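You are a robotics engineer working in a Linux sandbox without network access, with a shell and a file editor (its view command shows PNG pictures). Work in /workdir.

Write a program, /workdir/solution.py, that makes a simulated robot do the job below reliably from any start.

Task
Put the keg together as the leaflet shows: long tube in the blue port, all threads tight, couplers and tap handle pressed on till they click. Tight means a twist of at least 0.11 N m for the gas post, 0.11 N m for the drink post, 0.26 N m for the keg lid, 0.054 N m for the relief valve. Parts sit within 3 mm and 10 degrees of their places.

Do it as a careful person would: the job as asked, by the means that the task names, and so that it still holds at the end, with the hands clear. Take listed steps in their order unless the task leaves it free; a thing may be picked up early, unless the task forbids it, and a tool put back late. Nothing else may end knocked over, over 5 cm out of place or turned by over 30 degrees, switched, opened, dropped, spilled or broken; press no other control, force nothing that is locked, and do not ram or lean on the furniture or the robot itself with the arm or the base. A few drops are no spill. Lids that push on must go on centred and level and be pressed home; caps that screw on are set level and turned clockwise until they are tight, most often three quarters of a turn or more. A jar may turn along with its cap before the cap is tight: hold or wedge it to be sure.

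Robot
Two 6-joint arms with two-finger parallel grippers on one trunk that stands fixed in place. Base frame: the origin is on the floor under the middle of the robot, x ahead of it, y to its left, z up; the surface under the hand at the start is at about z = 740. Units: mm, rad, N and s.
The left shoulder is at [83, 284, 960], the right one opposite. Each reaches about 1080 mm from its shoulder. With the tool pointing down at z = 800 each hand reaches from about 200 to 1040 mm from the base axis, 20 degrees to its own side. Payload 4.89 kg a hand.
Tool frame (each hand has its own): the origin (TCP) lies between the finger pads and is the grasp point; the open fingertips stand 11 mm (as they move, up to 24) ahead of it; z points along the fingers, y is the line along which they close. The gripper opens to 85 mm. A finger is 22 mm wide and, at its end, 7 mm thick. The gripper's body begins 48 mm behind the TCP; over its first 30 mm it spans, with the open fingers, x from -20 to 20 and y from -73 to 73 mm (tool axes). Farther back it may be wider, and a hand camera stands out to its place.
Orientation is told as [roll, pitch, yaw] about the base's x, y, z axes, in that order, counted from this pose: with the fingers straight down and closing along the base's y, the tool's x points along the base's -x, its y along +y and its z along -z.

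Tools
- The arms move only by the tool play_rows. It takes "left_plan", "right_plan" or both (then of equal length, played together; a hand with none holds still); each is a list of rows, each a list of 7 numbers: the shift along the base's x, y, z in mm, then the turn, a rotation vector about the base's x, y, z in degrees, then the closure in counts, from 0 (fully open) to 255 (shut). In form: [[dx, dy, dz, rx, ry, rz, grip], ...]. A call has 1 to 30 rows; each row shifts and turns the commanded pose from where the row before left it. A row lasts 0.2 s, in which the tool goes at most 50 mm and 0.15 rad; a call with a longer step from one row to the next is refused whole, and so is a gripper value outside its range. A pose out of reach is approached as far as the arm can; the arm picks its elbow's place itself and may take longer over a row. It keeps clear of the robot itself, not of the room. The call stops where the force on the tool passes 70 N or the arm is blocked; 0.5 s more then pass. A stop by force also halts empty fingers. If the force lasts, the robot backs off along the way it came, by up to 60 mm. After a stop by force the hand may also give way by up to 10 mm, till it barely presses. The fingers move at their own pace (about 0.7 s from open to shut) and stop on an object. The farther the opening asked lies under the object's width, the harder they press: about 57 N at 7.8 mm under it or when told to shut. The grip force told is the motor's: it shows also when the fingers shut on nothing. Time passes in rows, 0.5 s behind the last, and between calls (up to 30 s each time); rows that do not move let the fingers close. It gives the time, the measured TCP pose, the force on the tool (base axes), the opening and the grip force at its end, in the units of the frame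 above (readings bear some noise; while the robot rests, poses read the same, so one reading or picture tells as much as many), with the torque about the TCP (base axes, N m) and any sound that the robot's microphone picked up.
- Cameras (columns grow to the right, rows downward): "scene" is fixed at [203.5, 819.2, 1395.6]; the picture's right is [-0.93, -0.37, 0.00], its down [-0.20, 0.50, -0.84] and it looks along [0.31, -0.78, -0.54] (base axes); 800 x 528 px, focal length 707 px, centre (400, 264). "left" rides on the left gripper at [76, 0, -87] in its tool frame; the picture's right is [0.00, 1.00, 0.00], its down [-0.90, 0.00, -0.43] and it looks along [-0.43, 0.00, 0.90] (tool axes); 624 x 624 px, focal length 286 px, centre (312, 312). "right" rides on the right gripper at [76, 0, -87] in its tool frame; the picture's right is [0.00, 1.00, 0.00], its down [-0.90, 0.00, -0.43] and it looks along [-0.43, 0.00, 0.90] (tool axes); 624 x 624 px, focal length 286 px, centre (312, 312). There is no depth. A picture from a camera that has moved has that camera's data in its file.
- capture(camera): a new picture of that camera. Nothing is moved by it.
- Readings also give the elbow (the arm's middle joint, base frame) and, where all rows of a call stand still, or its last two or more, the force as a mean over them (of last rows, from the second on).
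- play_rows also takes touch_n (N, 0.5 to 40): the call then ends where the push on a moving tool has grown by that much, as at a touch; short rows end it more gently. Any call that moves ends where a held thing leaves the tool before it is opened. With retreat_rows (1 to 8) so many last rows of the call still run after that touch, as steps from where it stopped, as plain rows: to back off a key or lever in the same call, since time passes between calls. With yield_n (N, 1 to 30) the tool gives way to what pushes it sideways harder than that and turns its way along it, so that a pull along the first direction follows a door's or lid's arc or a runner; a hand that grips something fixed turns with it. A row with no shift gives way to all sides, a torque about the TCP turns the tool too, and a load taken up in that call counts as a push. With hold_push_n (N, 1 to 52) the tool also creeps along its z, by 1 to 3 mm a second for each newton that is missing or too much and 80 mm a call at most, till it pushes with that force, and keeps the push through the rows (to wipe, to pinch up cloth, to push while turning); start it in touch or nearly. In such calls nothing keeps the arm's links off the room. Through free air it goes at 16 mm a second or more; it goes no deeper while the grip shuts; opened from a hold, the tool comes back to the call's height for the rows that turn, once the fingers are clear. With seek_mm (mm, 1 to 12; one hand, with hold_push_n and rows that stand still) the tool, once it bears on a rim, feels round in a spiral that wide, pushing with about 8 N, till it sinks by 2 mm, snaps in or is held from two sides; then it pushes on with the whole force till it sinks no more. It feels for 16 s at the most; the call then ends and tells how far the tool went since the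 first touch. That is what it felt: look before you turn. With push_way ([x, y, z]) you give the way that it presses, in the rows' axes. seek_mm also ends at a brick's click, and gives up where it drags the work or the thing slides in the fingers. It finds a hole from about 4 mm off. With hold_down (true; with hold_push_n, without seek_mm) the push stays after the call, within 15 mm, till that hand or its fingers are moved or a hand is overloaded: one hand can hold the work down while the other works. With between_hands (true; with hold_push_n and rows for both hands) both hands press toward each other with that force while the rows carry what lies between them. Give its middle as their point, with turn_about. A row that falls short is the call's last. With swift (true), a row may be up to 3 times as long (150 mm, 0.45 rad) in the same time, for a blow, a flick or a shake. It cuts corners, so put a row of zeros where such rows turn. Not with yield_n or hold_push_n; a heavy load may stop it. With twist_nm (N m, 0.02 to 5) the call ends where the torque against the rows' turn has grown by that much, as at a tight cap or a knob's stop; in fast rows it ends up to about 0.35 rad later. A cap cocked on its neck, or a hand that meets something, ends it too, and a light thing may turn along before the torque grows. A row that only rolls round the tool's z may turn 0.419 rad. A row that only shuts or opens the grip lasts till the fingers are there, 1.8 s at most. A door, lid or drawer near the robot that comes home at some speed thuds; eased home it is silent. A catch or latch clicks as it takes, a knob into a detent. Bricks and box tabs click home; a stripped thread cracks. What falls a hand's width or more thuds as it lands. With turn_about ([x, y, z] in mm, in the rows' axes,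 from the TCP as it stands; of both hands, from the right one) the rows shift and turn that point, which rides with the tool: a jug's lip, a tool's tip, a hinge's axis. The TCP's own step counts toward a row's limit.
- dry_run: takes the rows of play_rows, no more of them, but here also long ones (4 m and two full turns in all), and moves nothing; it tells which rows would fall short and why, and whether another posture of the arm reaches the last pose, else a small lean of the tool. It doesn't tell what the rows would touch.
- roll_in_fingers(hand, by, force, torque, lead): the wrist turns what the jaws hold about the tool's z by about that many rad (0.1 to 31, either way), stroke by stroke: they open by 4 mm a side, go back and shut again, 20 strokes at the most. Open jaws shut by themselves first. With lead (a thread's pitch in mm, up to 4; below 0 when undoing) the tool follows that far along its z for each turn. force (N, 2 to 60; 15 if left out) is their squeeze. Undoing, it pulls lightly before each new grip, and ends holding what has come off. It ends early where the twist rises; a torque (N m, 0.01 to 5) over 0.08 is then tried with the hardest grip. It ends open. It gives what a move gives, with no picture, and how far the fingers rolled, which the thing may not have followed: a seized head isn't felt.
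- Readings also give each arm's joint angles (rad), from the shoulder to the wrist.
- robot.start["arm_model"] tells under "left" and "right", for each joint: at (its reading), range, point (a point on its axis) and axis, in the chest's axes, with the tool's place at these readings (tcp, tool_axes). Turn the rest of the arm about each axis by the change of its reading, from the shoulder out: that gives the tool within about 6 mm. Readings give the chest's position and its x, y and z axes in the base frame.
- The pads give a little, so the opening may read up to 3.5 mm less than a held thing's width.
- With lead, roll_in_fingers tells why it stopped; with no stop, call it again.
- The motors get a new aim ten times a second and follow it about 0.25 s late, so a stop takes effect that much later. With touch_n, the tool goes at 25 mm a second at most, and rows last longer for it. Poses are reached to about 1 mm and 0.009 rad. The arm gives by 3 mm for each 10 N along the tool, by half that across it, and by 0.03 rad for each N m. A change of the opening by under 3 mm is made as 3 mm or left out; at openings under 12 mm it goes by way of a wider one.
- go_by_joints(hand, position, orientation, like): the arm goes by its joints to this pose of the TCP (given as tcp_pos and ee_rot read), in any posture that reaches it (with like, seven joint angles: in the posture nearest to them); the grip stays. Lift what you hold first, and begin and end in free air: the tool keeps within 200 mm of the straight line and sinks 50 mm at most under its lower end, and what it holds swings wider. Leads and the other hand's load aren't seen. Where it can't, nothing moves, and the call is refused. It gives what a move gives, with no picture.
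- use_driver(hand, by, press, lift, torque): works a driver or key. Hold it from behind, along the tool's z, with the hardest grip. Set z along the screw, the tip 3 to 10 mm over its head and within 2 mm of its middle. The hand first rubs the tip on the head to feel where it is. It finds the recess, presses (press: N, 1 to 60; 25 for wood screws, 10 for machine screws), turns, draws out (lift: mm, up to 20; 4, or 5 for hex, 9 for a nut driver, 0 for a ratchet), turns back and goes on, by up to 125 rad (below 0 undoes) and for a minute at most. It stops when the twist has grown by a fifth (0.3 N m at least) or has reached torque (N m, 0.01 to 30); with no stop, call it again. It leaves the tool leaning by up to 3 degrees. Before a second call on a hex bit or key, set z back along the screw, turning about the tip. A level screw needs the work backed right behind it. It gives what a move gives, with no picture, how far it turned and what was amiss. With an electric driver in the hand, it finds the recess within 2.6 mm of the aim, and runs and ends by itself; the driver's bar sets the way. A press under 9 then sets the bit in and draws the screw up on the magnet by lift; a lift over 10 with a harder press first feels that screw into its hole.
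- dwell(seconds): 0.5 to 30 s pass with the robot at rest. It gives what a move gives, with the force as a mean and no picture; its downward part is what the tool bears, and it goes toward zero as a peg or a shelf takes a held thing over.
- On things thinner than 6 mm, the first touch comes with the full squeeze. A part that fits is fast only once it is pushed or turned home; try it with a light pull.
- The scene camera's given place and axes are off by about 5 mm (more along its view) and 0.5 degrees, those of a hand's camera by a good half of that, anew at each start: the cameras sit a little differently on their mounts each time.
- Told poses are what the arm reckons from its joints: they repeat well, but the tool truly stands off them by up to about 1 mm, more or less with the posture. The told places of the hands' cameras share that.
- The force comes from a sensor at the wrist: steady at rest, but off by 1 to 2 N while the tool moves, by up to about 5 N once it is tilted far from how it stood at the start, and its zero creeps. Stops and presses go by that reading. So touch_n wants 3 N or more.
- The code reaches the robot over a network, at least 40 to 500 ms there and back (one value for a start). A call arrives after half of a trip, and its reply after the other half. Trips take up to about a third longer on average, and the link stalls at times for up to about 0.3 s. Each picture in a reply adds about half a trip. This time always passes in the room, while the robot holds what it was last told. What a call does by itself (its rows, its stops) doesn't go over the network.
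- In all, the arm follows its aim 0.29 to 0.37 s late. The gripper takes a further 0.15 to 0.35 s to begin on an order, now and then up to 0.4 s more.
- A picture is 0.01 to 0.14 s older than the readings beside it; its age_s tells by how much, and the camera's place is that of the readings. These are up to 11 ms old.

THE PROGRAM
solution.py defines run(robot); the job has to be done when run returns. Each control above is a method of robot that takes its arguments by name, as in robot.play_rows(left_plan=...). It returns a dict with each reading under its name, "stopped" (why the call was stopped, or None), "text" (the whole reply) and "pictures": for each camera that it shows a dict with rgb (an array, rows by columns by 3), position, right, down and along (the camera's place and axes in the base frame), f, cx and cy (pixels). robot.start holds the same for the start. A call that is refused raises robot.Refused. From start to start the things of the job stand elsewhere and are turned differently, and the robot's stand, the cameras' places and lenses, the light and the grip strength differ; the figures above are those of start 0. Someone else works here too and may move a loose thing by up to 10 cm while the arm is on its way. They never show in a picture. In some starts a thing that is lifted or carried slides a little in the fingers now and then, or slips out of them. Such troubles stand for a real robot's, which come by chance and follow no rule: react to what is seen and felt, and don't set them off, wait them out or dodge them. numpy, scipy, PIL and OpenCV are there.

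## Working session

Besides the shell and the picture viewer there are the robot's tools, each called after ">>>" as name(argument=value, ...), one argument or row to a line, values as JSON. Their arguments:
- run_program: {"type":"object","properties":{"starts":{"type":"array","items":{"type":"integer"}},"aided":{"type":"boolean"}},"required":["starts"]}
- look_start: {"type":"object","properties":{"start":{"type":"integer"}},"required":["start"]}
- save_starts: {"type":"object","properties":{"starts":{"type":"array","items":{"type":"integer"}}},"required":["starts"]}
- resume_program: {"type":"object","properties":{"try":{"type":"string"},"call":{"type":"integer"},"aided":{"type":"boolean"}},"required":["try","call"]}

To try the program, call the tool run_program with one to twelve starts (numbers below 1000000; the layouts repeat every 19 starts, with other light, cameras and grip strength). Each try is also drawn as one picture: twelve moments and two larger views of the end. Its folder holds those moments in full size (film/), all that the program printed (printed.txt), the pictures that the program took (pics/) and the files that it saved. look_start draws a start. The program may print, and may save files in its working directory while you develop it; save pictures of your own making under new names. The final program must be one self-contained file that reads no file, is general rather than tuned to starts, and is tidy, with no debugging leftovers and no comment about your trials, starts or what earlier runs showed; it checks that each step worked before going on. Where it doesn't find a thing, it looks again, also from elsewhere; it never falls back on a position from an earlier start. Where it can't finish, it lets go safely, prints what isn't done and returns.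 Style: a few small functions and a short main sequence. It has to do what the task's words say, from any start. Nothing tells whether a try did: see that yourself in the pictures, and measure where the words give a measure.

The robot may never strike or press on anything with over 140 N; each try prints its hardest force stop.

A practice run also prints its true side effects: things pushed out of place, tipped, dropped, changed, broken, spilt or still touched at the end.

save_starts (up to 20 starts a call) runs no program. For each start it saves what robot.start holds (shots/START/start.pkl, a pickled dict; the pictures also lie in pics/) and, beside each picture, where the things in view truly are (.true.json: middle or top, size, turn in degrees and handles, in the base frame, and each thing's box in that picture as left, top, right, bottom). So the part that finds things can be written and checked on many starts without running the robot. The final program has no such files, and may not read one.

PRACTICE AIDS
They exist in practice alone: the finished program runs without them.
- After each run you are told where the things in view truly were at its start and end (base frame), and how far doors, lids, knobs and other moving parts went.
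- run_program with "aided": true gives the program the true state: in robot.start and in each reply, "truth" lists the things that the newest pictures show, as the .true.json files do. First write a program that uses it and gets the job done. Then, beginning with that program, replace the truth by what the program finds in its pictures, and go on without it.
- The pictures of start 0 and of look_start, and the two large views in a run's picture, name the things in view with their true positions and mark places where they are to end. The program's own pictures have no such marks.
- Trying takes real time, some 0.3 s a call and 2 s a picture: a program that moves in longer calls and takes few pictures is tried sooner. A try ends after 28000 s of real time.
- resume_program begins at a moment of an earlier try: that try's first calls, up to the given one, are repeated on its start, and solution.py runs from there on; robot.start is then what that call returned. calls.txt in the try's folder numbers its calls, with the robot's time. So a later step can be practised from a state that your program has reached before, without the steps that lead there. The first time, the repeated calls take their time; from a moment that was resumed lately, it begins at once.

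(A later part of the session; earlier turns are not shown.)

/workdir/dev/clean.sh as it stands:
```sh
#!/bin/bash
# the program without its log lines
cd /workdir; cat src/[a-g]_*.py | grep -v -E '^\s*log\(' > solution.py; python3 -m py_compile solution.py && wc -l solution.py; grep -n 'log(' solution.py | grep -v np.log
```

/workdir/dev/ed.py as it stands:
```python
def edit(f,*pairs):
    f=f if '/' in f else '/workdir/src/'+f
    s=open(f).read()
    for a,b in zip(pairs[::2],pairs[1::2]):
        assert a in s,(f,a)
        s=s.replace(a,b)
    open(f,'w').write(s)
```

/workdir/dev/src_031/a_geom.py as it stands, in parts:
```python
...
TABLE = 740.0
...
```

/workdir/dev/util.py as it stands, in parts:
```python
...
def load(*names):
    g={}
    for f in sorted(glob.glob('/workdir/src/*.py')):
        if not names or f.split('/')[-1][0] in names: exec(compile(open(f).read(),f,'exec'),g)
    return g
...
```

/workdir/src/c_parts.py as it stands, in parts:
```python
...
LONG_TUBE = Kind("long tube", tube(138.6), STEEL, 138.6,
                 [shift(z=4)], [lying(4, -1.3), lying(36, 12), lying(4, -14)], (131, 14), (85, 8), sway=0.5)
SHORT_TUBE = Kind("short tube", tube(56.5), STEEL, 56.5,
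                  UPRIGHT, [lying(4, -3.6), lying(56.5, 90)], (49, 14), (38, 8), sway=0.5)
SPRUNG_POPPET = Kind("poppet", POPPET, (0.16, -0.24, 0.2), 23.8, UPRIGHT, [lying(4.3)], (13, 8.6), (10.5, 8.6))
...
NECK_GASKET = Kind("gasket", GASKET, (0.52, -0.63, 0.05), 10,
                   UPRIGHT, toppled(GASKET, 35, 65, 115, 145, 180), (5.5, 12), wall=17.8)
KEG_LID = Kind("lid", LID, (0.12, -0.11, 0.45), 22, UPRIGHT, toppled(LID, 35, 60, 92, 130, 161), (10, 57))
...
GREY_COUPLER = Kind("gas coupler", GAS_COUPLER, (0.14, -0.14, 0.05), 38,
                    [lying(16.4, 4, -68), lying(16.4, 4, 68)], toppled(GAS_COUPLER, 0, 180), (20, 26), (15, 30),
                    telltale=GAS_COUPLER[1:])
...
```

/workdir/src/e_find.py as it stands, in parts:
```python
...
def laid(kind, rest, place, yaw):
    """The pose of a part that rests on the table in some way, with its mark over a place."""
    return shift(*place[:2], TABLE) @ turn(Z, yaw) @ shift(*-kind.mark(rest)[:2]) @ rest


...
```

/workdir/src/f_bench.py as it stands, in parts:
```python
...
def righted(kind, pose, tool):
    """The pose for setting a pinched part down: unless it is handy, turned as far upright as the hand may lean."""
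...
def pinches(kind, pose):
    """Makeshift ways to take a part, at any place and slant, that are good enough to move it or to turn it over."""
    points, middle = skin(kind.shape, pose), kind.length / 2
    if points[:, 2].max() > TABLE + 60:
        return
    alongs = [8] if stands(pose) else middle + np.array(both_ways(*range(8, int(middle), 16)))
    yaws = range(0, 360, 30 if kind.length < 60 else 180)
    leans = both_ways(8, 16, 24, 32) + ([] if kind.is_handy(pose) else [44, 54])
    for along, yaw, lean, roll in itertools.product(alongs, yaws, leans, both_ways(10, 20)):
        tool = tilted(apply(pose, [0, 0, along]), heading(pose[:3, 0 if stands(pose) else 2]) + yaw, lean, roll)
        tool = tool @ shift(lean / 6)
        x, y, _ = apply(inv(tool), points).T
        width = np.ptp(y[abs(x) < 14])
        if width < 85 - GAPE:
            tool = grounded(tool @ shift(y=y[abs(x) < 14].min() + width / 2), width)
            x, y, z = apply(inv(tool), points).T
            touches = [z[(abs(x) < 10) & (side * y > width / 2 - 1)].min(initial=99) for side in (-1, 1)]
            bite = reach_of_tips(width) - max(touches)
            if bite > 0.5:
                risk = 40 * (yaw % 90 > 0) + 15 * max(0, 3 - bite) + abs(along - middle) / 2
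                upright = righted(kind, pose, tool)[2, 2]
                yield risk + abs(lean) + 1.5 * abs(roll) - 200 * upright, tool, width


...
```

View /tmp/m.jpg

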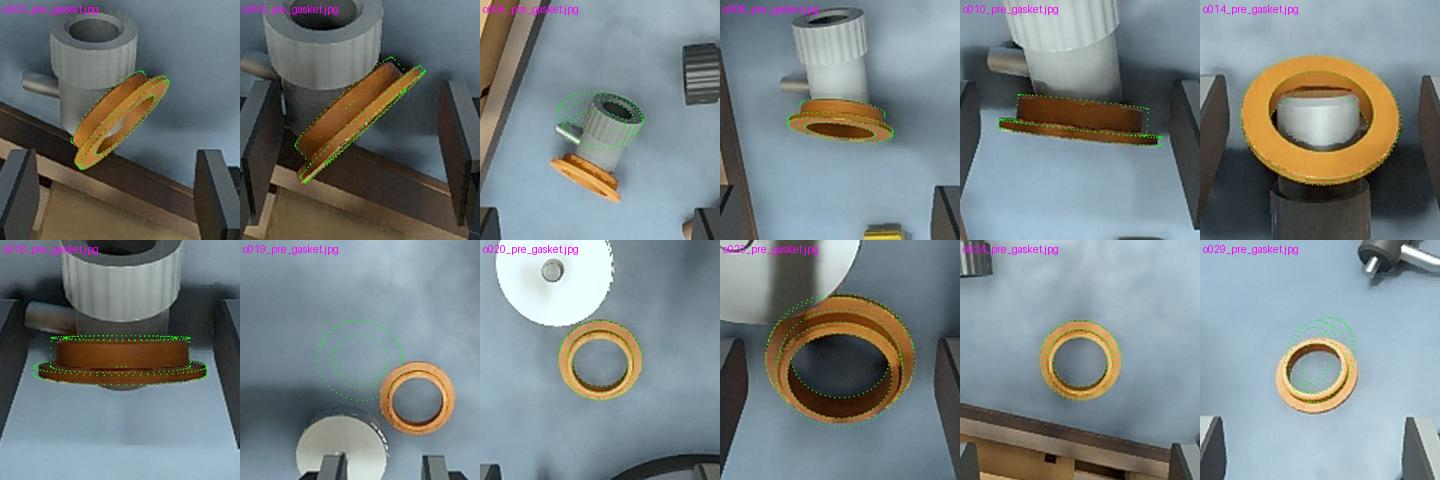

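```bash
cd /workdir; cat > dev/s7.py <<'EOF'
from util import *
g=load(); g['log']=lambda *a:None; globals().update(g)
for kind in (NECK_GASKET,KEG_LID,SHORT_TUBE,GREY_COUPLER,SPRUNG_POPPET,LONG_TUBE):
    for rest in (kind.rests+kind.falls)[-2:]:
        pose=laid(kind,rest,(450,-100),20); L=sorted(pinches(kind,pose),key=lambda x:x[0])
        print(kind.name,'tilt %.0f'%np.degrees(np.arccos(np.clip(pose[2,2],-1,1))),len(L),[(round(c),round(w),np.degrees(np.arcsin(t[2,:2])).round().tolist(),round(np.degrees(np.arccos(np.clip(righted(kind,pose,t)[2,2],-1,1))))) for c,t,w in L[:40:13]])
EOF
dev/py s7.py; cat > /tmp/e.py <<'EOF'
from ed import edit
edit('f_bench.py','''    if points[:, 2].max() > TABLE + 60:
        return
''','''    if points[:, 2].max() > TABLE + 60:
        return
    points = points[points[:, 2] > TABLE + 2.5]          # the fingertips pass over what is lower
''')
EOF
dev/py /tmp/e.py; echo; dev/py s7.py
```

```text
gasket tilt 145 343 [(-68, 48, [44.0, 0.0], 56), (-5, 48, [-16.0, 0.0], 84), (15, 48, [8.0, 0.0], 92), (30, 47, [-24.0, 0.0], 80)]
gasket tilt 180 12 [(177, 48, [-0.0, 0.0], 135)]
lid tilt 130 1594 [(-117, 57, [54.0, 0.0], 31), (-88, 57, [32.0, 0.0], 53), (-69, 57, [24.0, 0.0], 61), (-57, 60, [54.0, 0.0], 41)]
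lid tilt 161 1452 [(-40, 57, [54.0, 0.0], 62), (6, 59, [43.0, -10.0], 75), (15, 57, [-32.0, 0.0], 84), (31, 59, [44.0, 0.0], 75)]
short tube tilt 86 258 [(-13, 8, [-0.0, 0.0], 86), (-5, 57, [-8.0, 0.0], 86), (-1, 8, [8.0, 0.0], 86), (3, 8, [-16.0, 0.0], 86)]
short tube tilt 180 560 [(23, 8, [54.0, 0.0], 81), (35, 8, [54.0, 0.0], 81), (49, 14, [53.0, 10.0], 84), (53, 12, [53.0, -10.0], 84)]
gas coupler tilt 0 154 [(-193, 31, [-0.0, 0.0], 0), (-178, 44, [-0.0, -10.0], 0), (-169, 31, [24.0, 0.0], 0), (-162, 44, [-16.0, -10.0], 0)]
gas coupler tilt 180 732 [(23, 31, [54.0, 0.0], 81), (49, 33, [53.0, -10.0], 84), (51, 45, [44.0, 0.0], 91), (53, 33, [53.0, -10.0], 84)]
poppet tilt 0 116 [(-197, 9, [-0.0, 0.0], 0), (-181, 9, [-16.0, 0.0], 0), (-173, 9, [24.0, 0.0], 0), (-157, 9, [-0.0, 0.0], 0)]
poppet tilt 90 200 [(0, 9, [-0.0, 0.0], 90), (8, 28, [8.0, 0.0], 90), (12, 9, [-8.0, 0.0], 90), (19, 28, [-16.0, 0.0], 90)]
long tube tilt 102 756 [(42, 8, [-0.0, 0.0], 102), (54, 8, [-8.0, 0.0], 102), (58, 8, [16.0, 0.0], 102), (62, 8, [-16.0, 0.0], 102)]
long tube tilt 76 724 [(-48, 8, [-0.0, 0.0], 76), (-36, 8, [-8.0, 0.0], 76), (-32, 8, [16.0, 0.0], 76), (-28, 8, [-16.0, 0.0], 76)]

gasket tilt 145 367 [(-68, 48, [44.0, 0.0], 56), (-5, 48, [-16.0, 0.0], 84), (15, 48, [8.0, 0.0], 92), (30, 47, [-24.0, 0.0], 80)]
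gasket tilt 180 132 [(23, 39, [54.0, 0.0], 81), (63, 39, [54.0, 0.0], 81), (87, 39, [44.0, 0.0], 91), (96, 39, [24.0, 0.0], 111)]
lid tilt 130 1594 [(-117, 57, [54.0, 0.0], 31), (-88, 57, [32.0, 0.0], 53), (-69, 57, [24.0, 0.0], 61), (-57, 60, [54.0, 0.0], 41)]
lid tilt 161 1452 [(-40, 57, [54.0, 0.0], 62), (6, 59, [43.0, -10.0], 75), (15, 57, [-32.0, 0.0], 84), (31, 59, [44.0, 0.0], 75)]
short tube tilt 86 258 [(-13, 8, [-0.0, 0.0], 86), (-5, 57, [-8.0, 0.0], 86), (-1, 8, [8.0, 0.0], 86), (3, 8, [-16.0, 0.0], 86)]
short tube tilt 180 970 [(23, 8, [54.0, 0.0], 81), (35, 8, [54.0, 0.0], 81), (49, 14, [53.0, 10.0], 84), (53, 12, [53.0, -10.0], 84)]
gas coupler tilt 0 246 [(-193, 31, [-0.0, 0.0], 0), (-178, 35, [-0.0, 10.0], 0), (-177, 45, [16.0, 0.0], 0), (-169, 45, [-24.0, 0.0], 0)]
gas coupler tilt 180 876 [(23, 31, [54.0, 0.0], 81), (49, 33, [53.0, -10.0], 84), (51, 45, [44.0, 0.0], 91), (53, 33, [53.0, -10.0], 84)]
poppet tilt 0 260 [(-197, 9, [-0.0, 0.0], 0), (-182, 12, [-0.0, 10.0], 0), (-181, 9, [16.0, 0.0], 0), (-165, 9, [-32.0, 0.0], 0)]
poppet tilt 90 200 [(0, 9, [-0.0, 0.0], 90), (8, 28, [8.0, 0.0], 90), (12, 9, [-8.0, 0.0], 90), (19, 28, [-16.0, 0.0], 90)]
long tube tilt 102 756 [(42, 8, [-0.0, 0.0], 102), (54, 8, [-8.0, 0.0], 102), (58, 8, [16.0, 0.0], 102), (62, 8, [-16.0, 0.0], 102)]
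long tube tilt 76 724 [(-48, 8, [-0.0, 0.0], 76), (-36, 8, [-8.0, 0.0], 76), (-32, 8, [16.0, 0.0], 76), (-28, 8, [-16.0, 0.0], 76)]
```

```bash
cd /workdir; awk 'length>120{print FILENAME": "FNR}' src/*.py; dev/clean.sh; cp -r src dev/src_036; cp solution.py dev/clean_036.py; python3 -m pyflakes solution.py 2>&1 | head
```

```text
1369 solution.py
python3.13: No module named pyflakes
```

>>> run_program(
  starts=[104,105,106,107],
  aided=false,
)

```text
start 104: the program ran to its end; ended at 2269 s after 991 calls; force stops 0; side effects: none; picture: runs/036_start104/film.png
truly, at the start (base frame, mm): small keg middle [455.0, -45.0, 813.0], turned -90.0 degrees; short gas tube middle [662.0, 93.0, 769.0], turned 23.0 degrees; long dip tube middle [514.0, 134.0, 813.0], turned -97.0 degrees; neck gasket middle [486.0, -277.0, 745.0], turned 74.0 degrees; gas post middle [328.0, 7.0, 751.0], turned -29.0 degrees; gas coupler middle [581.0, -334.0, 753.0], turned -164.0 degrees; drink post middle [270.0, 91.0, 751.0], turned 165.0 degrees; tap coupler middle [623.0, -63.0, 750.0], turned 60.0 degrees; keg lid middle [255.0, -313.0, 755.0], turned -104.0 degrees; relief valve middle [344.0, -169.0, 750.0], turned 5.0 degrees; tap handle middle [409.0, -284.0, 750.0], turned 173.0 degrees; end panel middle [500.0, -386.0, 844.0], turned -90.0 degrees; end panel middle [500.0, -422.0, 844.0], turned -90.0 degrees; side slat middle [440.0, -458.0, 771.0], turned 0.0 degrees; tube rack middle [442.0, 143.0, 757.0], turned -97.0 degrees; side slat middle [440.0, -494.0, 771.0], turned 0.0 degrees
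truly, at the end (base frame, mm): small keg middle [455.0, -46.0, 813.0], turned -90.0 degrees; gas post middle [455.0, 16.0, 890.0], turned 96.0 degrees; gas coupler middle [463.0, 16.0, 918.0], turned -90.0 degrees; drink post middle [454.0, -108.0, 890.0], turned 97.0 degrees; tap coupler middle [437.0, -108.0, 924.0], turned -91.0 degrees; keg lid middle [455.0, -46.0, 889.0], turned -109.0 degrees; relief valve middle [455.0, -46.0, 908.0], turned -83.0 degrees; tap handle middle [454.0, -108.0, 967.0], turned -89.0 degrees; end panel middle [500.0, -422.0, 844.0], turned -90.0 degrees; side slat middle [440.0, -494.0, 771.0], turned 0.0 degrees; end panel middle [500.0, -386.0, 844.0], turned -90.0 degrees; small flask middle [330.0, 545.0, 781.0], turned -90.0 degrees; side slat middle [440.0, -458.0, 771.0], turned 0.0 degrees; flask funnel middle [330.0, 460.0, 768.0], turned -90.0 degrees; short divider middle [378.0, -422.0, 771.0], turned -90.0 degrees; carrier base middle [445.0, -655.0, 746.0], turned -90.0 degrees
The keg is put together.

start 105: the program ran to its end; ended at 2093 s after 1031 calls; force stops 0; side effects: none; picture: runs/036_start105/film.png
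truly, at the start (base frame, mm): small keg middle [487.0, -36.0, 813.0], turned -90.0 degrees; short gas tube middle [428.0, -150.0, 769.0], turned -90.0 degrees; sprung poppet middle [330.0, 89.0, 753.0], turned 168.0 degrees; long dip tube middle [607.0, 116.0, 813.0], turned -97.0 degrees; sprung poppet middle [442.0, 178.0, 753.0], turned 36.0 degrees; neck gasket middle [662.0, -225.0, 745.0], turned 41.0 degrees; gas post middle [646.0, -43.0, 751.0], turned -128.0 degrees; gas coupler middle [539.0, -241.0, 753.0], turned -84.0 degrees; drink post middle [380.0, 155.0, 751.0], turned 89.0 degrees; tap coupler middle [453.0, -225.0, 750.0], turned 24.0 degrees; keg lid middle [344.0, -19.0, 755.0], turned -17.0 degrees; relief valve middle [648.0, -316.0, 750.0], turned 26.0 degrees; tap handle middle [497.0, -316.0, 750.0], turned 158.0 degrees; end panel middle [550.0, -386.0, 844.0], turned -90.0 degrees; end panel middle [550.0, -422.0, 844.0], turned -90.0 degrees; tube rack middle [534.0, 126.0, 757.0], turned -97.0 degrees
truly, at the end (base frame, mm): small keg middle [487.0, -36.0, 813.0], turned -90.0 degrees; gas post middle [487.0, 26.0, 890.0], turned -80.0 degrees; gas coupler middle [494.0, 26.0, 918.0], turned -90.0 degrees; drink post middle [487.0, -98.0, 890.0], turned 108.0 degrees; tap coupler middle [469.0, -98.0, 924.0], turned -90.0 degrees; keg lid middle [487.0, -36.0, 889.0], turned -23.0 degrees; relief valve middle [487.0, -36.0, 908.0], turned 62.0 degrees; tap handle middle [487.0, -98.0, 967.0], turned -89.0 degrees; end panel middle [550.0, -422.0, 844.0], turned -90.0 degrees; side slat middle [490.0, -494.0, 771.0], turned 0.0 degrees; flask funnel middle [380.0, 460.0, 768.0], turned -90.0 degrees; side slat middle [490.0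, -458.0, 771.0], turned 0.0 degrees; end panel middle [550.0, -386.0, 844.0], turned -90.0 degrees; short divider middle [428.0, -422.0, 771.0], turned -90.0 degrees; carrying handle middle [376.0, -655.0, 761.0], turned 0.0 degrees; handle rest middle [375.0, -655.0, 749.0], turned -90.0 degrees
The keg is put together.

start 106: the program ran to its end; ended at 2100 s after 1102 calls; force stops 0; side effects: none; picture: runs/036_start106/film.png
truly, at the start (base frame, mm): small keg middle [443.0, 78.0, 813.0], turned -80.0 degrees; short gas tube middle [583.0, 48.0, 769.0], turned 48.0 degrees; sprung poppet middle [601.0, 211.0, 753.0], turned -167.0 degrees; long dip tube middle [473.0, 277.0, 813.0], turned -77.0 degrees; sprung poppet middle [590.0, -19.0, 753.0], turned 0.0 degrees; neck gasket middle [257.0, -67.0, 745.0], turned -121.0 degrees; gas post middle [544.0, 321.0, 751.0], turned -118.0 degrees; gas coupler middle [261.0, 22.0, 753.0], turned 169.0 degrees; drink post middle [406.0, 345.0, 751.0], turned 31.0 degrees; tap coupler middle [280.0, -166.0, 750.0], turned -92.0 degrees; keg lid middle [525.0, -94.0, 755.0], turned -36.0 degrees; relief valve middle [349.0, -126.0, 750.0], turned 161.0 degrees; tap handle middle [521.0, -176.0, 750.0], turned -142.0 degrees; end panel middle [450.0, -236.0, 844.0], turned -90.0 degrees; end panel middle [450.0, -272.0, 844.0], turned -90.0 degrees; tube rack middle [402.0, 260.0, 757.0], turned -77.0 degrees
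truly, at the end (base frame, mm): small keg middle [443.0, 78.0, 813.0], turned -81.0 degrees; gas post middle [434.0, 139.0, 890.0], turned 98.0 degrees; gas coupler middle [441.0, 140.0, 918.0], turned -82.0 degrees; drink post middle [453.0, 16.0, 890.0], turned 98.0 degrees; tap coupler middle [435.0, 14.0, 924.0], turned -82.0 degrees; keg lid middle [443.0, 78.0, 889.0], turned -39.0 degrees; relief valve middle [443.0, 78.0, 908.0], turned -97.0 degrees; tap handle middle [453.0, 16.0, 967.0], turned -65.0 degrees; enamel tray middle [460.0, 555.0, 750.0], turned -90.0 degrees; carrier base middle [395.0, -505.0, 746.0], turned -90.0 degrees; carrying handle middle [276.0, -505.0, 761.0], turned 0.0 degrees; handle knob middle [500.0, -445.0, 750.0], turned -90.0 degrees; small flask middle [280.0, 695.0, 781.0], turned -90.0 degrees; handle rest middle [275.0, -505.0, 749.0], turned -90.0 degrees; side slat middle [390.0, -344.0, 771.0], turned 0.0 degrees; end panel middle [450.0, -272.0, 844.0], turned -90.0 degrees
Trouble: the right arm was stopped: stopped in row 2 (right hand): the held thing left the tool; the commanded pose is now the measured one
The keg is put together.

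start 107: the program ran to its end; ended at 2101 s after 1147 calls; force stops 0; side effects: none; picture: runs/036_start107/film.png
truly, at the start (base frame, mm): small keg middle [477.0, 23.0, 813.0], turned -87.0 degrees; short gas tube middle [347.0, 0.0, 769.0], turned -101.0 degrees; sprung poppet middle [274.0, -169.0, 753.0], turned -3.0 degrees; long dip tube middle [523.0, 150.0, 813.0], turned -90.0 degrees; sprung poppet middle [455.0, 239.0, 753.0], turned -170.0 degrees; neck gasket middle [368.0, -117.0, 745.0], turned 102.0 degrees; gas post middle [610.0, 119.0, 751.0], turned 107.0 degrees; gas coupler middle [499.0, -178.0, 753.0], turned 1.0 degrees; drink post middle [291.0, -48.0, 751.0], turned 176.0 degrees; tap coupler middle [608.0, -130.0, 750.0], turned -131.0 degrees; keg lid middle [398.0, -197.0, 755.0], turned 9.0 degrees; relief valve middle [628.0, -15.0, 750.0], turned -79.0 degrees; tap handle middle [290.0, 23.0, 750.0], turned 116.0 degrees; end panel middle [500.0, -336.0, 844.0], turned -90.0 degrees; enamel tray middle [510.0, 455.0, 750.0], turned -90.0 degrees; end panel middle [500.0, -372.0, 844.0], turned -90.0 degrees
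truly, at the end (base frame, mm): small keg middle [477.0, 22.0, 813.0], turned -86.0 degrees; gas post middle [473.0, 84.0, 890.0], turned 91.0 degrees; gas coupler middle [480.0, 85.0, 918.0], turned -87.0 degrees; drink post middle [481.0, -39.0, 890.0], turned -80.0 degrees; tap coupler middle [463.0, -41.0, 924.0], turned -86.0 degrees; keg lid middle [477.0, 22.0, 889.0], turned 4.0 degrees; relief valve middle [477.0, 22.0, 908.0], turned -158.0 degrees; tap handle middle [481.0, -39.0, 967.0], turned 90.0 degrees; small flask middle [330.0, 595.0, 781.0], turned -90.0 degrees; flask funnel middle [330.0, 510.0, 768.0], turned -90.0 degrees; end panel middle [500.0, -372.0, 844.0], turned -90.0 degrees; side slat middle [440.0, -444.0, 771.0], turned 0.0 degrees; carrier base middle [445.0, -605.0, 746.0], turned -90.0 degrees; carrying handle middle [326.0, -605.0, 761.0], turned 0.0 degrees; side slat middle [440.0, -408.0, 771.0], turned 0.0 degrees; end panel middle [500.0, -336.0, 844.0], turned -90.0 degrees
Trouble: the relief valve is not where it was seen
The keg is put together.
```

>>> run_program(
  starts=[108,109,110,111],
  aided=false,
)

```text
start 108: the program ran to its end; ended at 2115 s after 1110 calls; force stops 0; side effects: none; picture: runs/037_start108/film.png
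truly, at the start (base frame, mm): small keg middle [433.0, 59.0, 813.0], turned -83.0 degrees; short gas tube middle [467.0, 258.0, 769.0], turned 32.0 degrees; sprung poppet middle [513.0, 286.0, 753.0], turned -126.0 degrees; long dip tube middle [632.0, 200.0, 813.0], turned -90.0 degrees; sprung poppet middle [553.0, 32.0, 753.0], turned 124.0 degrees; neck gasket middle [666.0, -113.0, 745.0], turned -84.0 degrees; gas post middle [569.0, 302.0, 751.0], turned -111.0 degrees; gas coupler middle [586.0, 89.0, 753.0], turned -71.0 degrees; drink post middle [690.0, 130.0, 751.0], turned 67.0 degrees; tap coupler middle [615.0, -17.0, 750.0], turned -24.0 degrees; keg lid middle [458.0, -167.0, 755.0], turned 10.0 degrees; relief valve middle [587.0, -197.0, 750.0], turned 172.0 degrees; tap handle middle [710.0, -5.0, 750.0], turned 61.0 degrees; end panel middle [600.0, -286.0, 844.0], turned -90.0 degrees; end panel middle [600.0, -322.0, 844.0], turned -90.0 degrees; side slat middle [540.0, -358.0, 771.0], turned 0.0 degrees
truly, at the end (base frame, mm): small keg middle [433.0, 59.0, 813.0], turned -83.0 degrees; gas post middle [426.0, 121.0, 890.0], turned 97.0 degrees; gas coupler middle [433.0, 122.0, 918.0], turned -83.0 degrees; drink post middle [440.0, -2.0, 890.0], turned 97.0 degrees; tap coupler middle [423.0, -4.0, 924.0], turned -84.0 degrees; keg lid middle [433.0, 59.0, 889.0], turned 3.0 degrees; relief valve middle [433.0, 59.0, 908.0], turned 90.0 degrees; tap handle middle [440.0, -2.0, 967.0], turned 90.0 degrees; flask funnel middle [430.0, 560.0, 768.0], turned -90.0 degrees; carrying handle middle [426.0, -555.0, 761.0], turned 0.0 degrees; small flask middle [430.0, 645.0, 781.0], turned -90.0 degrees; handle rest middle [425.0,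 -555.0, 749.0], turned -90.0 degrees; small sieve middle [430.0, 477.0, 748.0], turned -90.0 degrees; carrier base middle [545.0, -555.0, 746.0], turned -90.0 degrees; wooden lid middle [430.0, 395.0, 754.0], turned -90.0 degrees; side slat middle [540.0, -394.0, 771.0], turned 0.0 degrees
Trouble: the gas post is not where it was seen
The keg is put together.

start 109: the program ran to its end; ended at 1857 s after 965 calls; force stops 0; side effects: none; picture: runs/037_start109/film.png
truly, at the start (base frame, mm): small keg middle [441.0, -11.0, 813.0], turned -87.0 degrees; short gas tube middle [548.0, 242.0, 769.0], turned -48.0 degrees; sprung poppet middle [314.0, -6.0, 753.0], turned 75.0 degrees; long dip tube middle [505.0, 147.0, 813.0], turned -102.0 degrees; sprung poppet middle [583.0, 231.0, 753.0], turned 91.0 degrees; neck gasket middle [577.0, -136.0, 745.0], turned 96.0 degrees; gas post middle [481.0, 249.0, 751.0], turned 16.0 degrees; gas coupler middle [460.0, -159.0, 753.0], turned 156.0 degrees; drink post middle [574.0, 157.0, 751.0], turned -14.0 degrees; tap coupler middle [484.0, -269.0, 750.0], turned -63.0 degrees; keg lid middle [291.0, -80.0, 755.0], turned -147.0 degrees; relief valve middle [651.0, -225.0, 750.0], turned 52.0 degrees; tap handle middle [396.0, -220.0, 750.0], turned -72.0 degrees; end panel middle [500.0, -336.0, 844.0], turned -90.0 degrees; end panel middle [500.0, -372.0, 844.0], turned -90.0 degrees; short divider middle [378.0, -336.0, 771.0], turned -90.0 degrees
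truly, at the end (base frame, mm): small keg middle [440.0, -10.0, 813.0], turned -87.0 degrees; gas post middle [437.0, 51.0, 890.0], turned 96.0 degrees; gas coupler middle [444.0, 52.0, 918.0], turned -87.0 degrees; drink post middle [443.0, -72.0, 890.0], turned 99.0 degrees; tap coupler middle [426.0, -73.0, 924.0], turned -87.0 degrees; keg lid middle [440.0, -10.0, 889.0], turned -152.0 degrees; relief valve middle [440.0, -10.0, 908.0], turned -138.0 degrees; tap handle middle [443.0, -72.0, 967.0], turned -91.0 degrees; small flask middle [330.0, 595.0, 781.0], turned -90.0 degrees; flask funnel middle [330.0, 510.0, 768.0], turned -90.0 degrees; end panel middle [500.0, -372.0, 844.0], turned -90.0 degrees; side slat middle [440.0, -444.0, 771.0], turned 0.0 degrees; carrier base middle [445.0, -605.0, 746.0], turned -90.0 degrees; carrying handle middle [326.0, -605.0, 761.0], turned 0.0 degrees; side slat middle [440.0, -408.0, 771.0], turned 0.0 degrees; end panel middle [500.0, -336.0, 844.0], turned -90.0 degrees
The keg is put together.

start 110: the program ran to its end; ended at 1845 s after 995 calls; force stops 0; side effects: none; picture: runs/037_start110/film.png
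truly, at the start (base frame, mm): small keg middle [568.0, 8.0, 813.0], turned -92.0 degrees; short gas tube middle [437.0, 131.0, 769.0], turned -138.0 degrees; sprung poppet middle [365.0, -66.0, 753.0], turned 74.0 degrees; long dip tube middle [675.0, 167.0, 813.0], turned -82.0 degrees; sprung poppet middle [438.0, 170.0, 753.0], turned 161.0 degrees; neck gasket middle [422.0, 48.0, 745.0], turned -177.0 degrees; gas post middle [396.0, 216.0, 751.0], turned -43.0 degrees; gas coupler middle [402.0, -269.0, 753.0], turned -18.0 degrees; drink post middle [727.0, 64.0, 751.0], turned -100.0 degrees; tap coupler middle [579.0, -151.0, 750.0], turned -132.0 degrees; keg lid middle [403.0, -146.0, 755.0], turned -46.0 degrees; relief valve middle [482.0, -222.0, 750.0], turned -77.0 degrees; tap handle middle [692.0, -117.0, 750.0], turned 98.0 degrees; end panel middle [600.0, -336.0, 844.0], turned -90.0 degrees; end panel middle [600.0, -372.0, 844.0], turned -90.0 degrees; short divider middle [478.0, -336.0, 771.0], turned -90.0 degrees
truly, at the end (base frame, mm): small keg middle [568.0, 9.0, 813.0], turned -92.0 degrees; gas post middle [570.0, 71.0, 890.0], turned 95.0 degrees; gas coupler middle [577.0, 70.0, 918.0], turned -93.0 degrees; drink post middle [565.0, -53.0, 890.0], turned 100.0 degrees; tap coupler middle [548.0, -53.0, 924.0], turned -92.0 degrees; keg lid middle [568.0, 9.0, 889.0], turned -52.0 degrees; relief valve middle [568.0, 9.0, 908.0], turned -90.0 degrees; tap handle middle [565.0, -53.0, 967.0], turned -113.0 degrees; flask funnel middle [430.0, 510.0, 768.0], turned -90.0 degrees; carrying handle middle [426.0, -605.0, 761.0], turned 0.0 degrees; handle rest middle [425.0, -605.0, 749.0], turned -90.0 degrees; side slat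 middle [540.0, -444.0, 771.0], turned 0.0 degrees; small sieve middle [430.0, 427.0, 748.0], turned -90.0 degrees; carrier base middle [545.0, -605.0, 746.0], turned -90.0 degrees; side slat middle [540.0, -408.0, 771.0], turned 0.0 degrees; end panel middle [600.0, -372.0, 844.0], turned -90.0 degrees
The keg is put together.

start 111: the program ran to its end; ended at 2245 s after 1026 calls; force stops 0; side effects: none; picture: runs/037_start111/film.png
truly, at the start (base frame, mm): small keg middle [405.0, -45.0, 813.0], turned -90.0 degrees; short gas tube middle [242.0, 139.0, 769.0], turned -96.0 degrees; sprung poppet middle [252.0, -97.0, 753.0], turned 158.0 degrees; long dip tube middle [449.0, 109.0, 813.0], turned -91.0 degrees; sprung poppet middle [280.0, -51.0, 753.0], turned -169.0 degrees; neck gasket middle [599.0, -203.0, 745.0], turned 113.0 degrees; gas post middle [484.0, 178.0, 751.0], turned 53.0 degrees; gas coupler middle [575.0, -101.0, 753.0], turned 171.0 degrees; drink post middle [323.0, 187.0, 751.0], turned -58.0 degrees; tap coupler middle [230.0, 17.0, 750.0], turned -120.0 degrees; keg lid middle [446.0, -298.0, 755.0], turned 9.0 degrees; relief valve middle [253.0, -293.0, 750.0], turned 157.0 degrees; tap handle middle [320.0, -234.0, 750.0], turned -11.0 degrees; end panel middle [450.0, -386.0, 844.0], turned -90.0 degrees; enamel tray middle [460.0, 405.0, 750.0], turned -90.0 degrees; tube rack middle [376.0, 110.0, 757.0], turned -91.0 degrees
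truly, at the end (base frame, mm): small keg middle [405.0, -46.0, 813.0], turned -90.0 degrees; gas post middle [405.0, 16.0, 890.0], turned 99.0 degrees; gas coupler middle [412.0, 16.0, 918.0], turned -90.0 degrees; drink post middle [404.0, -108.0, 890.0], turned 98.0 degrees; tap coupler middle [387.0, -108.0, 924.0], turned -90.0 degrees; keg lid middle [405.0, -46.0, 889.0], turned 79.0 degrees; relief valve middle [405.0, -46.0, 908.0], turned -83.0 degrees; tap handle middle [404.0, -108.0, 967.0], turned -91.0 degrees; end panel middle [450.0, -422.0, 844.0], turned -90.0 degrees; end panel middle [450.0, -386.0, 844.0], turned -90.0 degrees; side slat middle [390.0, -494.0, 771.0], turned 0.0 degrees; side slat middle [390.0, -458.0, 771.0], turned 0.0 degrees; handle knob middle [500.0, -595.0, 750.0], turned -90.0 degrees; small flask middle [280.0, 545.0, 781.0], turned -90.0 degrees; carrier base middle [395.0, -655.0, 746.0], turned -90.0 degrees; short divider middle [328.0, -422.0, 771.0], turned -90.0 degrees
The keg is put together.
```

View /workdir/runs/036_start107/film.png

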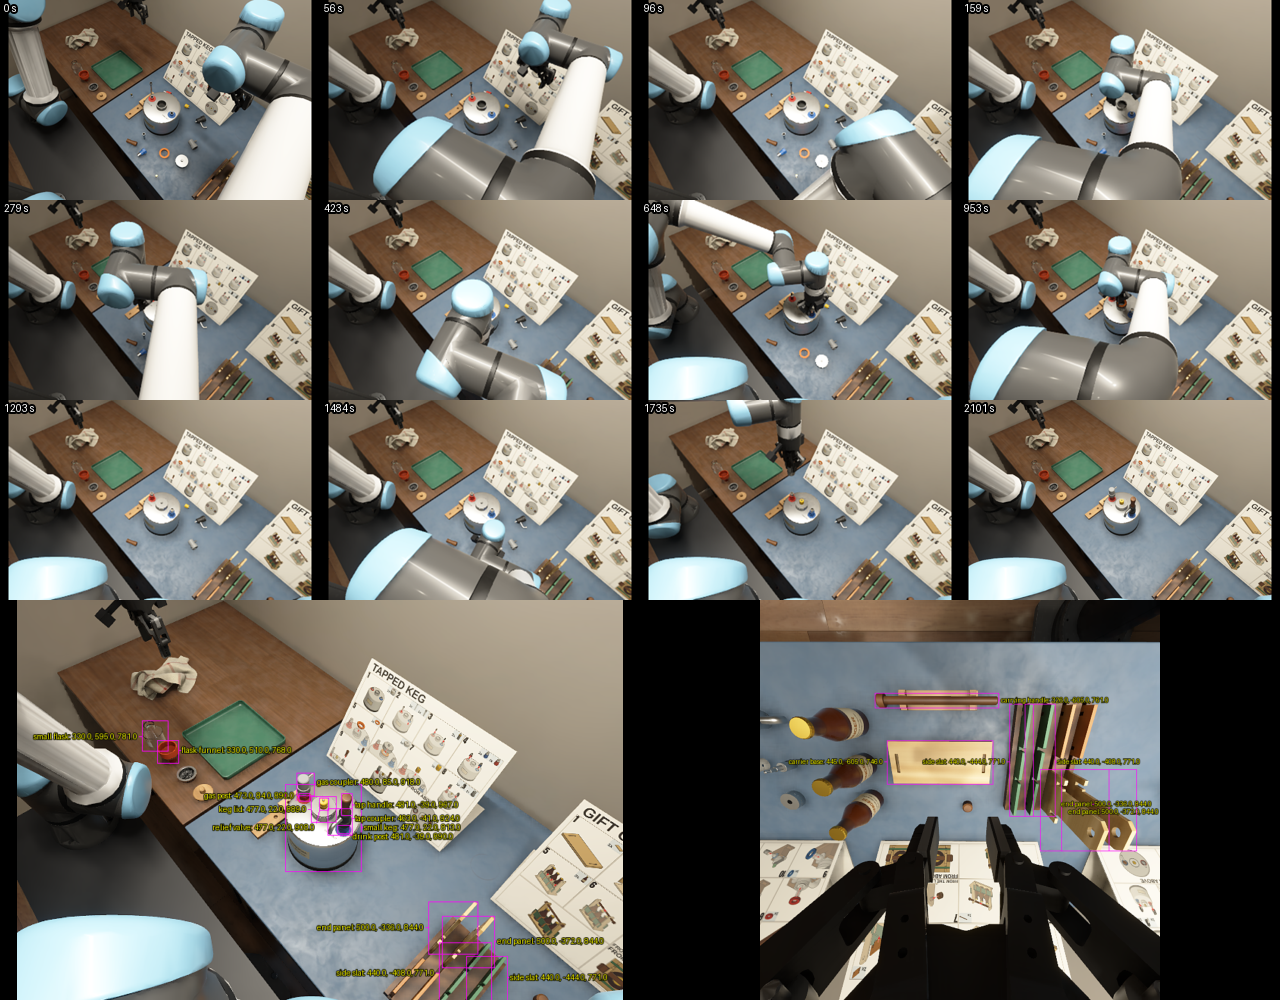

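>>> run_program(
  starts=[112,113,114,115],
  aided=false,
)

```text
start 112: the program crashed; ended at 2526 s after 1125 calls; force stops 0; side effects: none; picture: runs/038_start112/film.png
truly, at the start (base frame, mm): small keg middle [365.0, 77.0, 813.0], turned -101.0 degrees; short gas tube middle [281.0, 290.0, 769.0], turned 143.0 degrees; sprung poppet middle [213.0, 30.0, 753.0], turned -28.0 degrees; long dip tube middle [506.0, 286.0, 813.0], turned -89.0 degrees; sprung poppet middle [293.0, -51.0, 753.0], turned 160.0 degrees; neck gasket middle [554.0, 185.0, 745.0], turned 63.0 degrees; gas post middle [225.0, 127.0, 751.0], turned 5.0 degrees; gas coupler middle [409.0, -169.0, 753.0], turned 180.0 degrees; drink post middle [245.0, 234.0, 751.0], turned -61.0 degrees; tap coupler middle [542.0, -13.0, 750.0], turned -15.0 degrees; keg lid middle [554.0, -115.0, 755.0], turned -35.0 degrees; relief valve middle [560.0, 92.0, 750.0], turned -157.0 degrees; tap handle middle [373.0, -109.0, 750.0], turned 176.0 degrees; end panel middle [450.0, -236.0, 844.0], turned -90.0 degrees; end panel middle [450.0, -272.0, 844.0], turned -90.0 degrees; tube rack middle [433.0, 284.0, 757.0], turned -89.0 degrees
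truly, at the end (base frame, mm): small keg middle [365.0, 77.0, 813.0], turned -101.0 degrees; gas post middle [376.0, 138.0, 890.0], turned 96.0 degrees; gas coupler middle [529.0, -274.0, 752.0], turned 12.0 degrees; drink post middle [353.0, 16.0, 890.0], turned 99.0 degrees; tap coupler middle [542.0, -13.0, 750.0], turned -15.0 degrees; keg lid middle [365.0, 77.0, 889.0], turned -44.0 degrees; relief valve middle [365.0, 77.0, 908.0], turned 85.0 degrees; tap handle middle [373.0, -109.0, 750.0], turned 176.0 degrees; end panel middle [450.0, -272.0, 844.0], turned -90.0 degrees; end panel middle [450.0, -236.0, 844.0], turned -90.0 degrees; side slat middle [390.0, -308.0, 771.0], turned 0.0 degrees; grooved rack middle [390.0, -290.0, 751.0], turned -90.0 degrees; side slat middle [390.0, -344.0, 771.0], turned 0.0 degrees; handle knob middle [500.0, -445.0, 750.0], turned -90.0 degrees; short divider middle [328.0, -272.0, 771.0], turned -90.0 degrees; short divider middle [328.0, -236.0, 771.0], turned -90.0 degrees
Trouble: the right arm was stopped: stopped in row 7 (right hand): the held thing left the tool; the commanded pose is now the measured one
Trouble: there is no room for a hand at the gas coupler
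Trouble: there is no room for a hand at the gas coupler
Traceback (most recent call last):
  File "solution.py", line 1365, in run
    fasten(bench, bring(bench, to_do[0]), to_do[0])
                  ~~~~~^^^^^^^^^^^^^^^^^
  File "solution.py", line 1326, in bring
    pick_up(bench, part)
    ~~~~~~~^^^^^^^^^^^^^
  File "solution.py", line 1082, in pick_up
    make_room(bench, part)
    ~~~~~~~~~^^^^^^^^^^^^^
  File "solution.py", line 1063, in make_room
    if approach(arm, part, tool, width):
       ~~~~~~~~^^^^^^^^^^^^^^^^^^^^^^^^
  File "solution.py", line 1021, in approach
    spot_again(part, arm.look(), 0.01 if back == HOVER else 0.15)
    ~~~~~~~~~~^^^^^^^^^^^^^^^^^^^^^^^^^^^^^^^^^^^^^^^^^^^^^^^^^^^
  File "solution.py", line 1006, in spot_again
    fits.append((bonus + agreement + pointing(kind, pose, [view]), agreement, pose))
                                     ~~~~~~~~^^^^^^^^^^^^^^^^^^^^
  File "solution.py", line 666, in pointing
    return refine(kind.telltale, pose, views, [1e-4] * 6)[1]
           ~~~~~~^^^^^^^^^^^^^^^^^^^^^^^^^^^^^^^^^^^^^^^^
  File "solution.py", line 644, in refine
    x, agreement = search(shape, views, lambda x, view: inv(view.camera) @ stepped(pose, x), spread, strides)
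                   ~~~~~~^^^^^^^^^^^^^^^^^^^^^^^^^^^^^^^^^^^^^^^^^^^^^^^^^^^^^^^^^^^^^^^^^^^^^^^^^^^^^^^^^^^^
  File "solution.py", line 241, in search
    best = fit(shape, views, place, spread, spans, start)
  File "solution.py", line 220, in fit
    matches = [match_edges(view, shape, place(x, view), span) for view in views]
               ~~~~~~~~~~~^^^^^^^^^^^^^^^^^^^^^^^^^^^^^^^^^^^
  File "solution.py", line 199, in match_edges
    colours = sample(view.image, comb.reshape(len(at), -1, 2)).reshape(len(at), -1, 3, 3).mean(2)
                                 ~~~~~~~~~~~~^^^^^^^^^^^^^^^^
ValueError: cannot reshape array of size 0 into shape (0,newaxis,2)

start 113: the program ran to its end; ended at 2485 s after 1272 calls; force stops 0; side effects: none; picture: runs/038_start113/film.png
truly, at the start (base frame, mm): small keg middle [396.0, 71.0, 813.0], turned -89.0 degrees; short gas tube middle [507.0, 322.0, 769.0], turned 83.0 degrees; sprung poppet middle [454.0, 265.0, 753.0], turned 169.0 degrees; long dip tube middle [473.0, 200.0, 813.0], turned -90.0 degrees; neck gasket middle [557.0, -114.0, 745.0], turned -83.0 degrees; gas post middle [243.0, 155.0, 751.0], turned 100.0 degrees; gas coupler middle [285.0, -103.0, 753.0], turned -96.0 degrees; drink post middle [349.0, 273.0, 751.0], turned -62.0 degrees; tap coupler middle [486.0, -222.0, 750.0], turned -15.0 degrees; keg lid middle [403.0, -124.0, 755.0], turned 28.0 degrees; relief valve middle [252.0, -180.0, 750.0], turned -36.0 degrees; tap handle middle [532.0, 61.0, 750.0], turned -127.0 degrees; end panel middle [450.0, -286.0, 844.0], turned -90.0 degrees; keg leaflet middle [735.0, -5.0, 873.0], turned -97.0 degrees; end panel middle [450.0, -322.0, 844.0], turned -90.0 degrees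; enamel tray middle [460.0, 505.0, 750.0], turned -90.0 degrees
truly, at the end (base frame, mm): small keg middle [396.0, 71.0, 813.0], turned -90.0 degrees; gas post middle [396.0, 133.0, 890.0], turned 97.0 degrees; gas coupler middle [403.0, 133.0, 918.0], turned -90.0 degrees; drink post middle [396.0, 9.0, 890.0], turned 96.0 degrees; tap coupler middle [379.0, 9.0, 924.0], turned -90.0 degrees; keg lid middle [396.0, 71.0, 889.0], turned 22.0 degrees; relief valve middle [396.0, 71.0, 908.0], turned -136.0 degrees; tap handle middle [396.0, 9.0, 967.0], turned 112.0 degrees; carrier base middle [395.0, -555.0, 746.0], turned -90.0 degrees; enamel tray middle [460.0, 505.0, 750.0], turned -90.0 degrees; handle knob middle [500.0, -495.0, 750.0], turned -90.0 degrees; carrying handle middle [276.0, -555.0, 761.0], turned 0.0 degrees; end panel middle [450.0, -322.0, 844.0], turned -90.0 degrees; side slat middle [390.0, -394.0, 771.0], turned 0.0 degrees; handle rest middle [275.0, -555.0, 749.0], turned -90.0 degrees; side slat middle [390.0, -358.0, 771.0], turned 0.0 degrees
Trouble: the relief valve is not where it was seen
The keg is put together.

start 114: the program ran to its end; ended at 3454 s after 1800 calls; force stops 0; side effects: none; picture: runs/038_start114/film.png
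truly, at the start (base frame, mm): small keg middle [465.0, -10.0, 813.0], turned -91.0 degrees; short gas tube middle [553.0, -145.0, 769.0], turned -102.0 degrees; sprung poppet middle [289.0, 254.0, 753.0], turned 114.0 degrees; long dip tube middle [533.0, 144.0, 813.0], turned -90.0 degrees; sprung poppet middle [496.0, 195.0, 753.0], turned -81.0 degrees; neck gasket middle [631.0, 126.0, 745.0], turned 166.0 degrees; gas post middle [284.0, 204.0, 751.0], turned -68.0 degrees; gas coupler middle [606.0, -242.0, 753.0], turned 17.0 degrees; drink post middle [614.0, 228.0, 751.0], turned 78.0 degrees; tap coupler middle [321.0, -13.0, 750.0], turned -40.0 degrees; keg lid middle [615.0, -141.0, 755.0], turned 115.0 degrees; relief valve middle [621.0, 27.0, 750.0], turned 78.0 degrees; tap handle middle [368.0, -185.0, 750.0], turned 147.0 degrees; end panel middle [500.0, -336.0, 844.0], turned -90.0 degrees; end panel middle [500.0, -372.0, 844.0], turned -90.0 degrees; side slat middle [440.0, -408.0, 771.0], turned 0.0 degrees
truly, at the end (base frame, mm): small keg middle [465.0, -10.0, 813.0], turned -91.0 degrees; sprung poppet middle [467.0, 52.0, 897.0], turned 49.0 degrees; sprung poppet middle [463.0, -72.0, 897.0], turned -7.0 degrees; gas post middle [466.0, 52.0, 890.0], turned 104.0 degrees; gas coupler middle [606.0, -242.0, 753.0], turned 17.0 degrees; drink post middle [464.0, -72.0, 890.0], turned 159.0 degrees; tap coupler middle [321.0, -13.0, 750.0], turned -40.0 degrees; keg lid middle [615.0, -141.0, 755.0], turned 115.0 degrees; relief valve middle [621.0, 27.0, 750.0], turned 78.0 degrees; tap handle middle [368.0, -185.0, 750.0], turned 147.0 degrees; end panel middle [500.0, -372.0, 844.0], turned -90.0 degrees; side slat middle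 [440.0, -444.0, 771.0], turned 0.0 degrees; carrier base middle [445.0, -605.0, 746.0], turned -90.0 degrees; carrying handle middle [326.0, -605.0, 761.0], turned 0.0 degrees; side slat middle [440.0, -408.0, 771.0], turned 0.0 degrees; handle rest middle [325.0, -605.0, 749.0], turned -90.0 degrees
Trouble: the drink post is not where it was seen
Trouble: the left arm was stopped: stopped in row 7 (left hand): the held thing left the tool; the commanded pose is now the measured one
Trouble: the gasket does not sit in its place
Trouble: the gasket does not sit in its place
Trouble: the gasket does not sit in its place
Trouble: the gasket does not sit in its place
Trouble: the gasket does not sit in its place
Trouble: the gasket does not sit in its place
Trouble: the gasket does not sit in its place
Trouble: the gasket does not sit in its place
Trouble: the gasket does not sit in its place
Trouble: the gasket does not sit in its place
Not done: gasket, lid, relief valve, gas coupler, tap coupler, tap handle

start 115: the program ran to its end; ended at 2461 s after 1173 calls; force stops 0; side effects: none; picture: runs/038_start115/film.png
truly, at the start (base frame, mm): small keg middle [364.0, -51.0, 813.0], turned -177.0 degrees; short gas tube middle [200.0, -58.0, 769.0], turned 83.0 degrees; sprung poppet middle [339.0, 226.0, 753.0], turned -45.0 degrees; long dip tube middle [513.0, 162.0, 813.0], turned -72.0 degrees; sprung poppet middle [230.0, 46.0, 753.0], turned -80.0 degrees; neck gasket middle [549.0, -268.0, 745.0], turned 34.0 degrees; gas post middle [230.0, 196.0, 751.0], turned -68.0 degrees; gas coupler middle [559.0, 19.0, 753.0], turned 99.0 degrees; drink post middle [262.0, 96.0, 751.0], turned -161.0 degrees; tap coupler middle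 [405.0, -263.0, 750.0], turned -83.0 degrees; keg lid middle [547.0, -179.0, 755.0], turned -79.0 degrees; relief valve middle [549.0, -75.0, 750.0], turned -58.0 degrees; tap handle middle [235.0, -200.0, 750.0], turned 172.0 degrees; end panel middle [450.0, -386.0, 844.0], turned -90.0 degrees; end panel middle [450.0, -422.0, 844.0], turned -90.0 degrees; carrier leaflet middle [704.0, -615.0, 873.0], turned -90.0 degrees
truly, at the end (base frame, mm): small keg middle [364.0, -51.0, 813.0], turned -177.0 degrees; gas post middle [426.0, -48.0, 890.0], turned 92.0 degrees; gas coupler middle [427.0, -55.0, 918.0], turned -177.0 degrees; drink post middle [302.0, -55.0, 890.0], turned 101.0 degrees; tap coupler middle [301.0, -37.0, 924.0], turned -177.0 degrees; keg lid middle [364.0, -51.0, 889.0], turned -83.0 degrees; relief valve middle [364.0, -51.0, 908.0], turned -87.0 degrees; tap handle middle [302.0, -55.0, 967.0], turned -114.0 degrees; end panel middle [450.0, -422.0, 844.0], turned -90.0 degrees; end panel middle [450.0, -386.0, 844.0], turned -90.0 degrees; side slat middle [390.0, -494.0, 771.0], turned 0.0 degrees; side slat middle [390.0, -458.0, 771.0], turned 0.0 degrees; handle knob middle [500.0, -595.0, 750.0], turned -90.0 degrees; carrier base middle [395.0, -655.0, 746.0], turned -90.0 degrees; short divider middle [328.0, -422.0, 771.0], turned -90.0 degrees; grooved rack middle [390.0, -440.0, 751.0], turned -90.0 degrees
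Trouble: the right arm was stopped: stopped in row 14 (right hand): the held thing left the tool; the commanded pose is now the measured one
The keg is put together.
```

```bash
cd /workdir; cmp solution.py dev/clean_036.py && echo same
```

```text
same
```

```bash
cd /workdir; grep -c . runs/038_start114/calls.txt; ls runs/038_start114/film runs/038_start112/film | tr '\n' ' '
```

```text
1800
runs/038_start112/film: 00_0s.png 01_48s.png 02_108s.png 03_179s.png 04_313s.png 05_477s.png 06_790s.png 07_1024s.png 08_1319s.png 09_1634s.png 10_2134s.png 11_2526s.png  runs/038_start114/film: 00_0s.png 01_75s.png 02_134s.png 03_311s.png 04_485s.png 05_870s.png 06_1103s.png 07_1513s.png 08_1869s.png 09_2572s.png 10_3002s.png 11_3454s.png 
```

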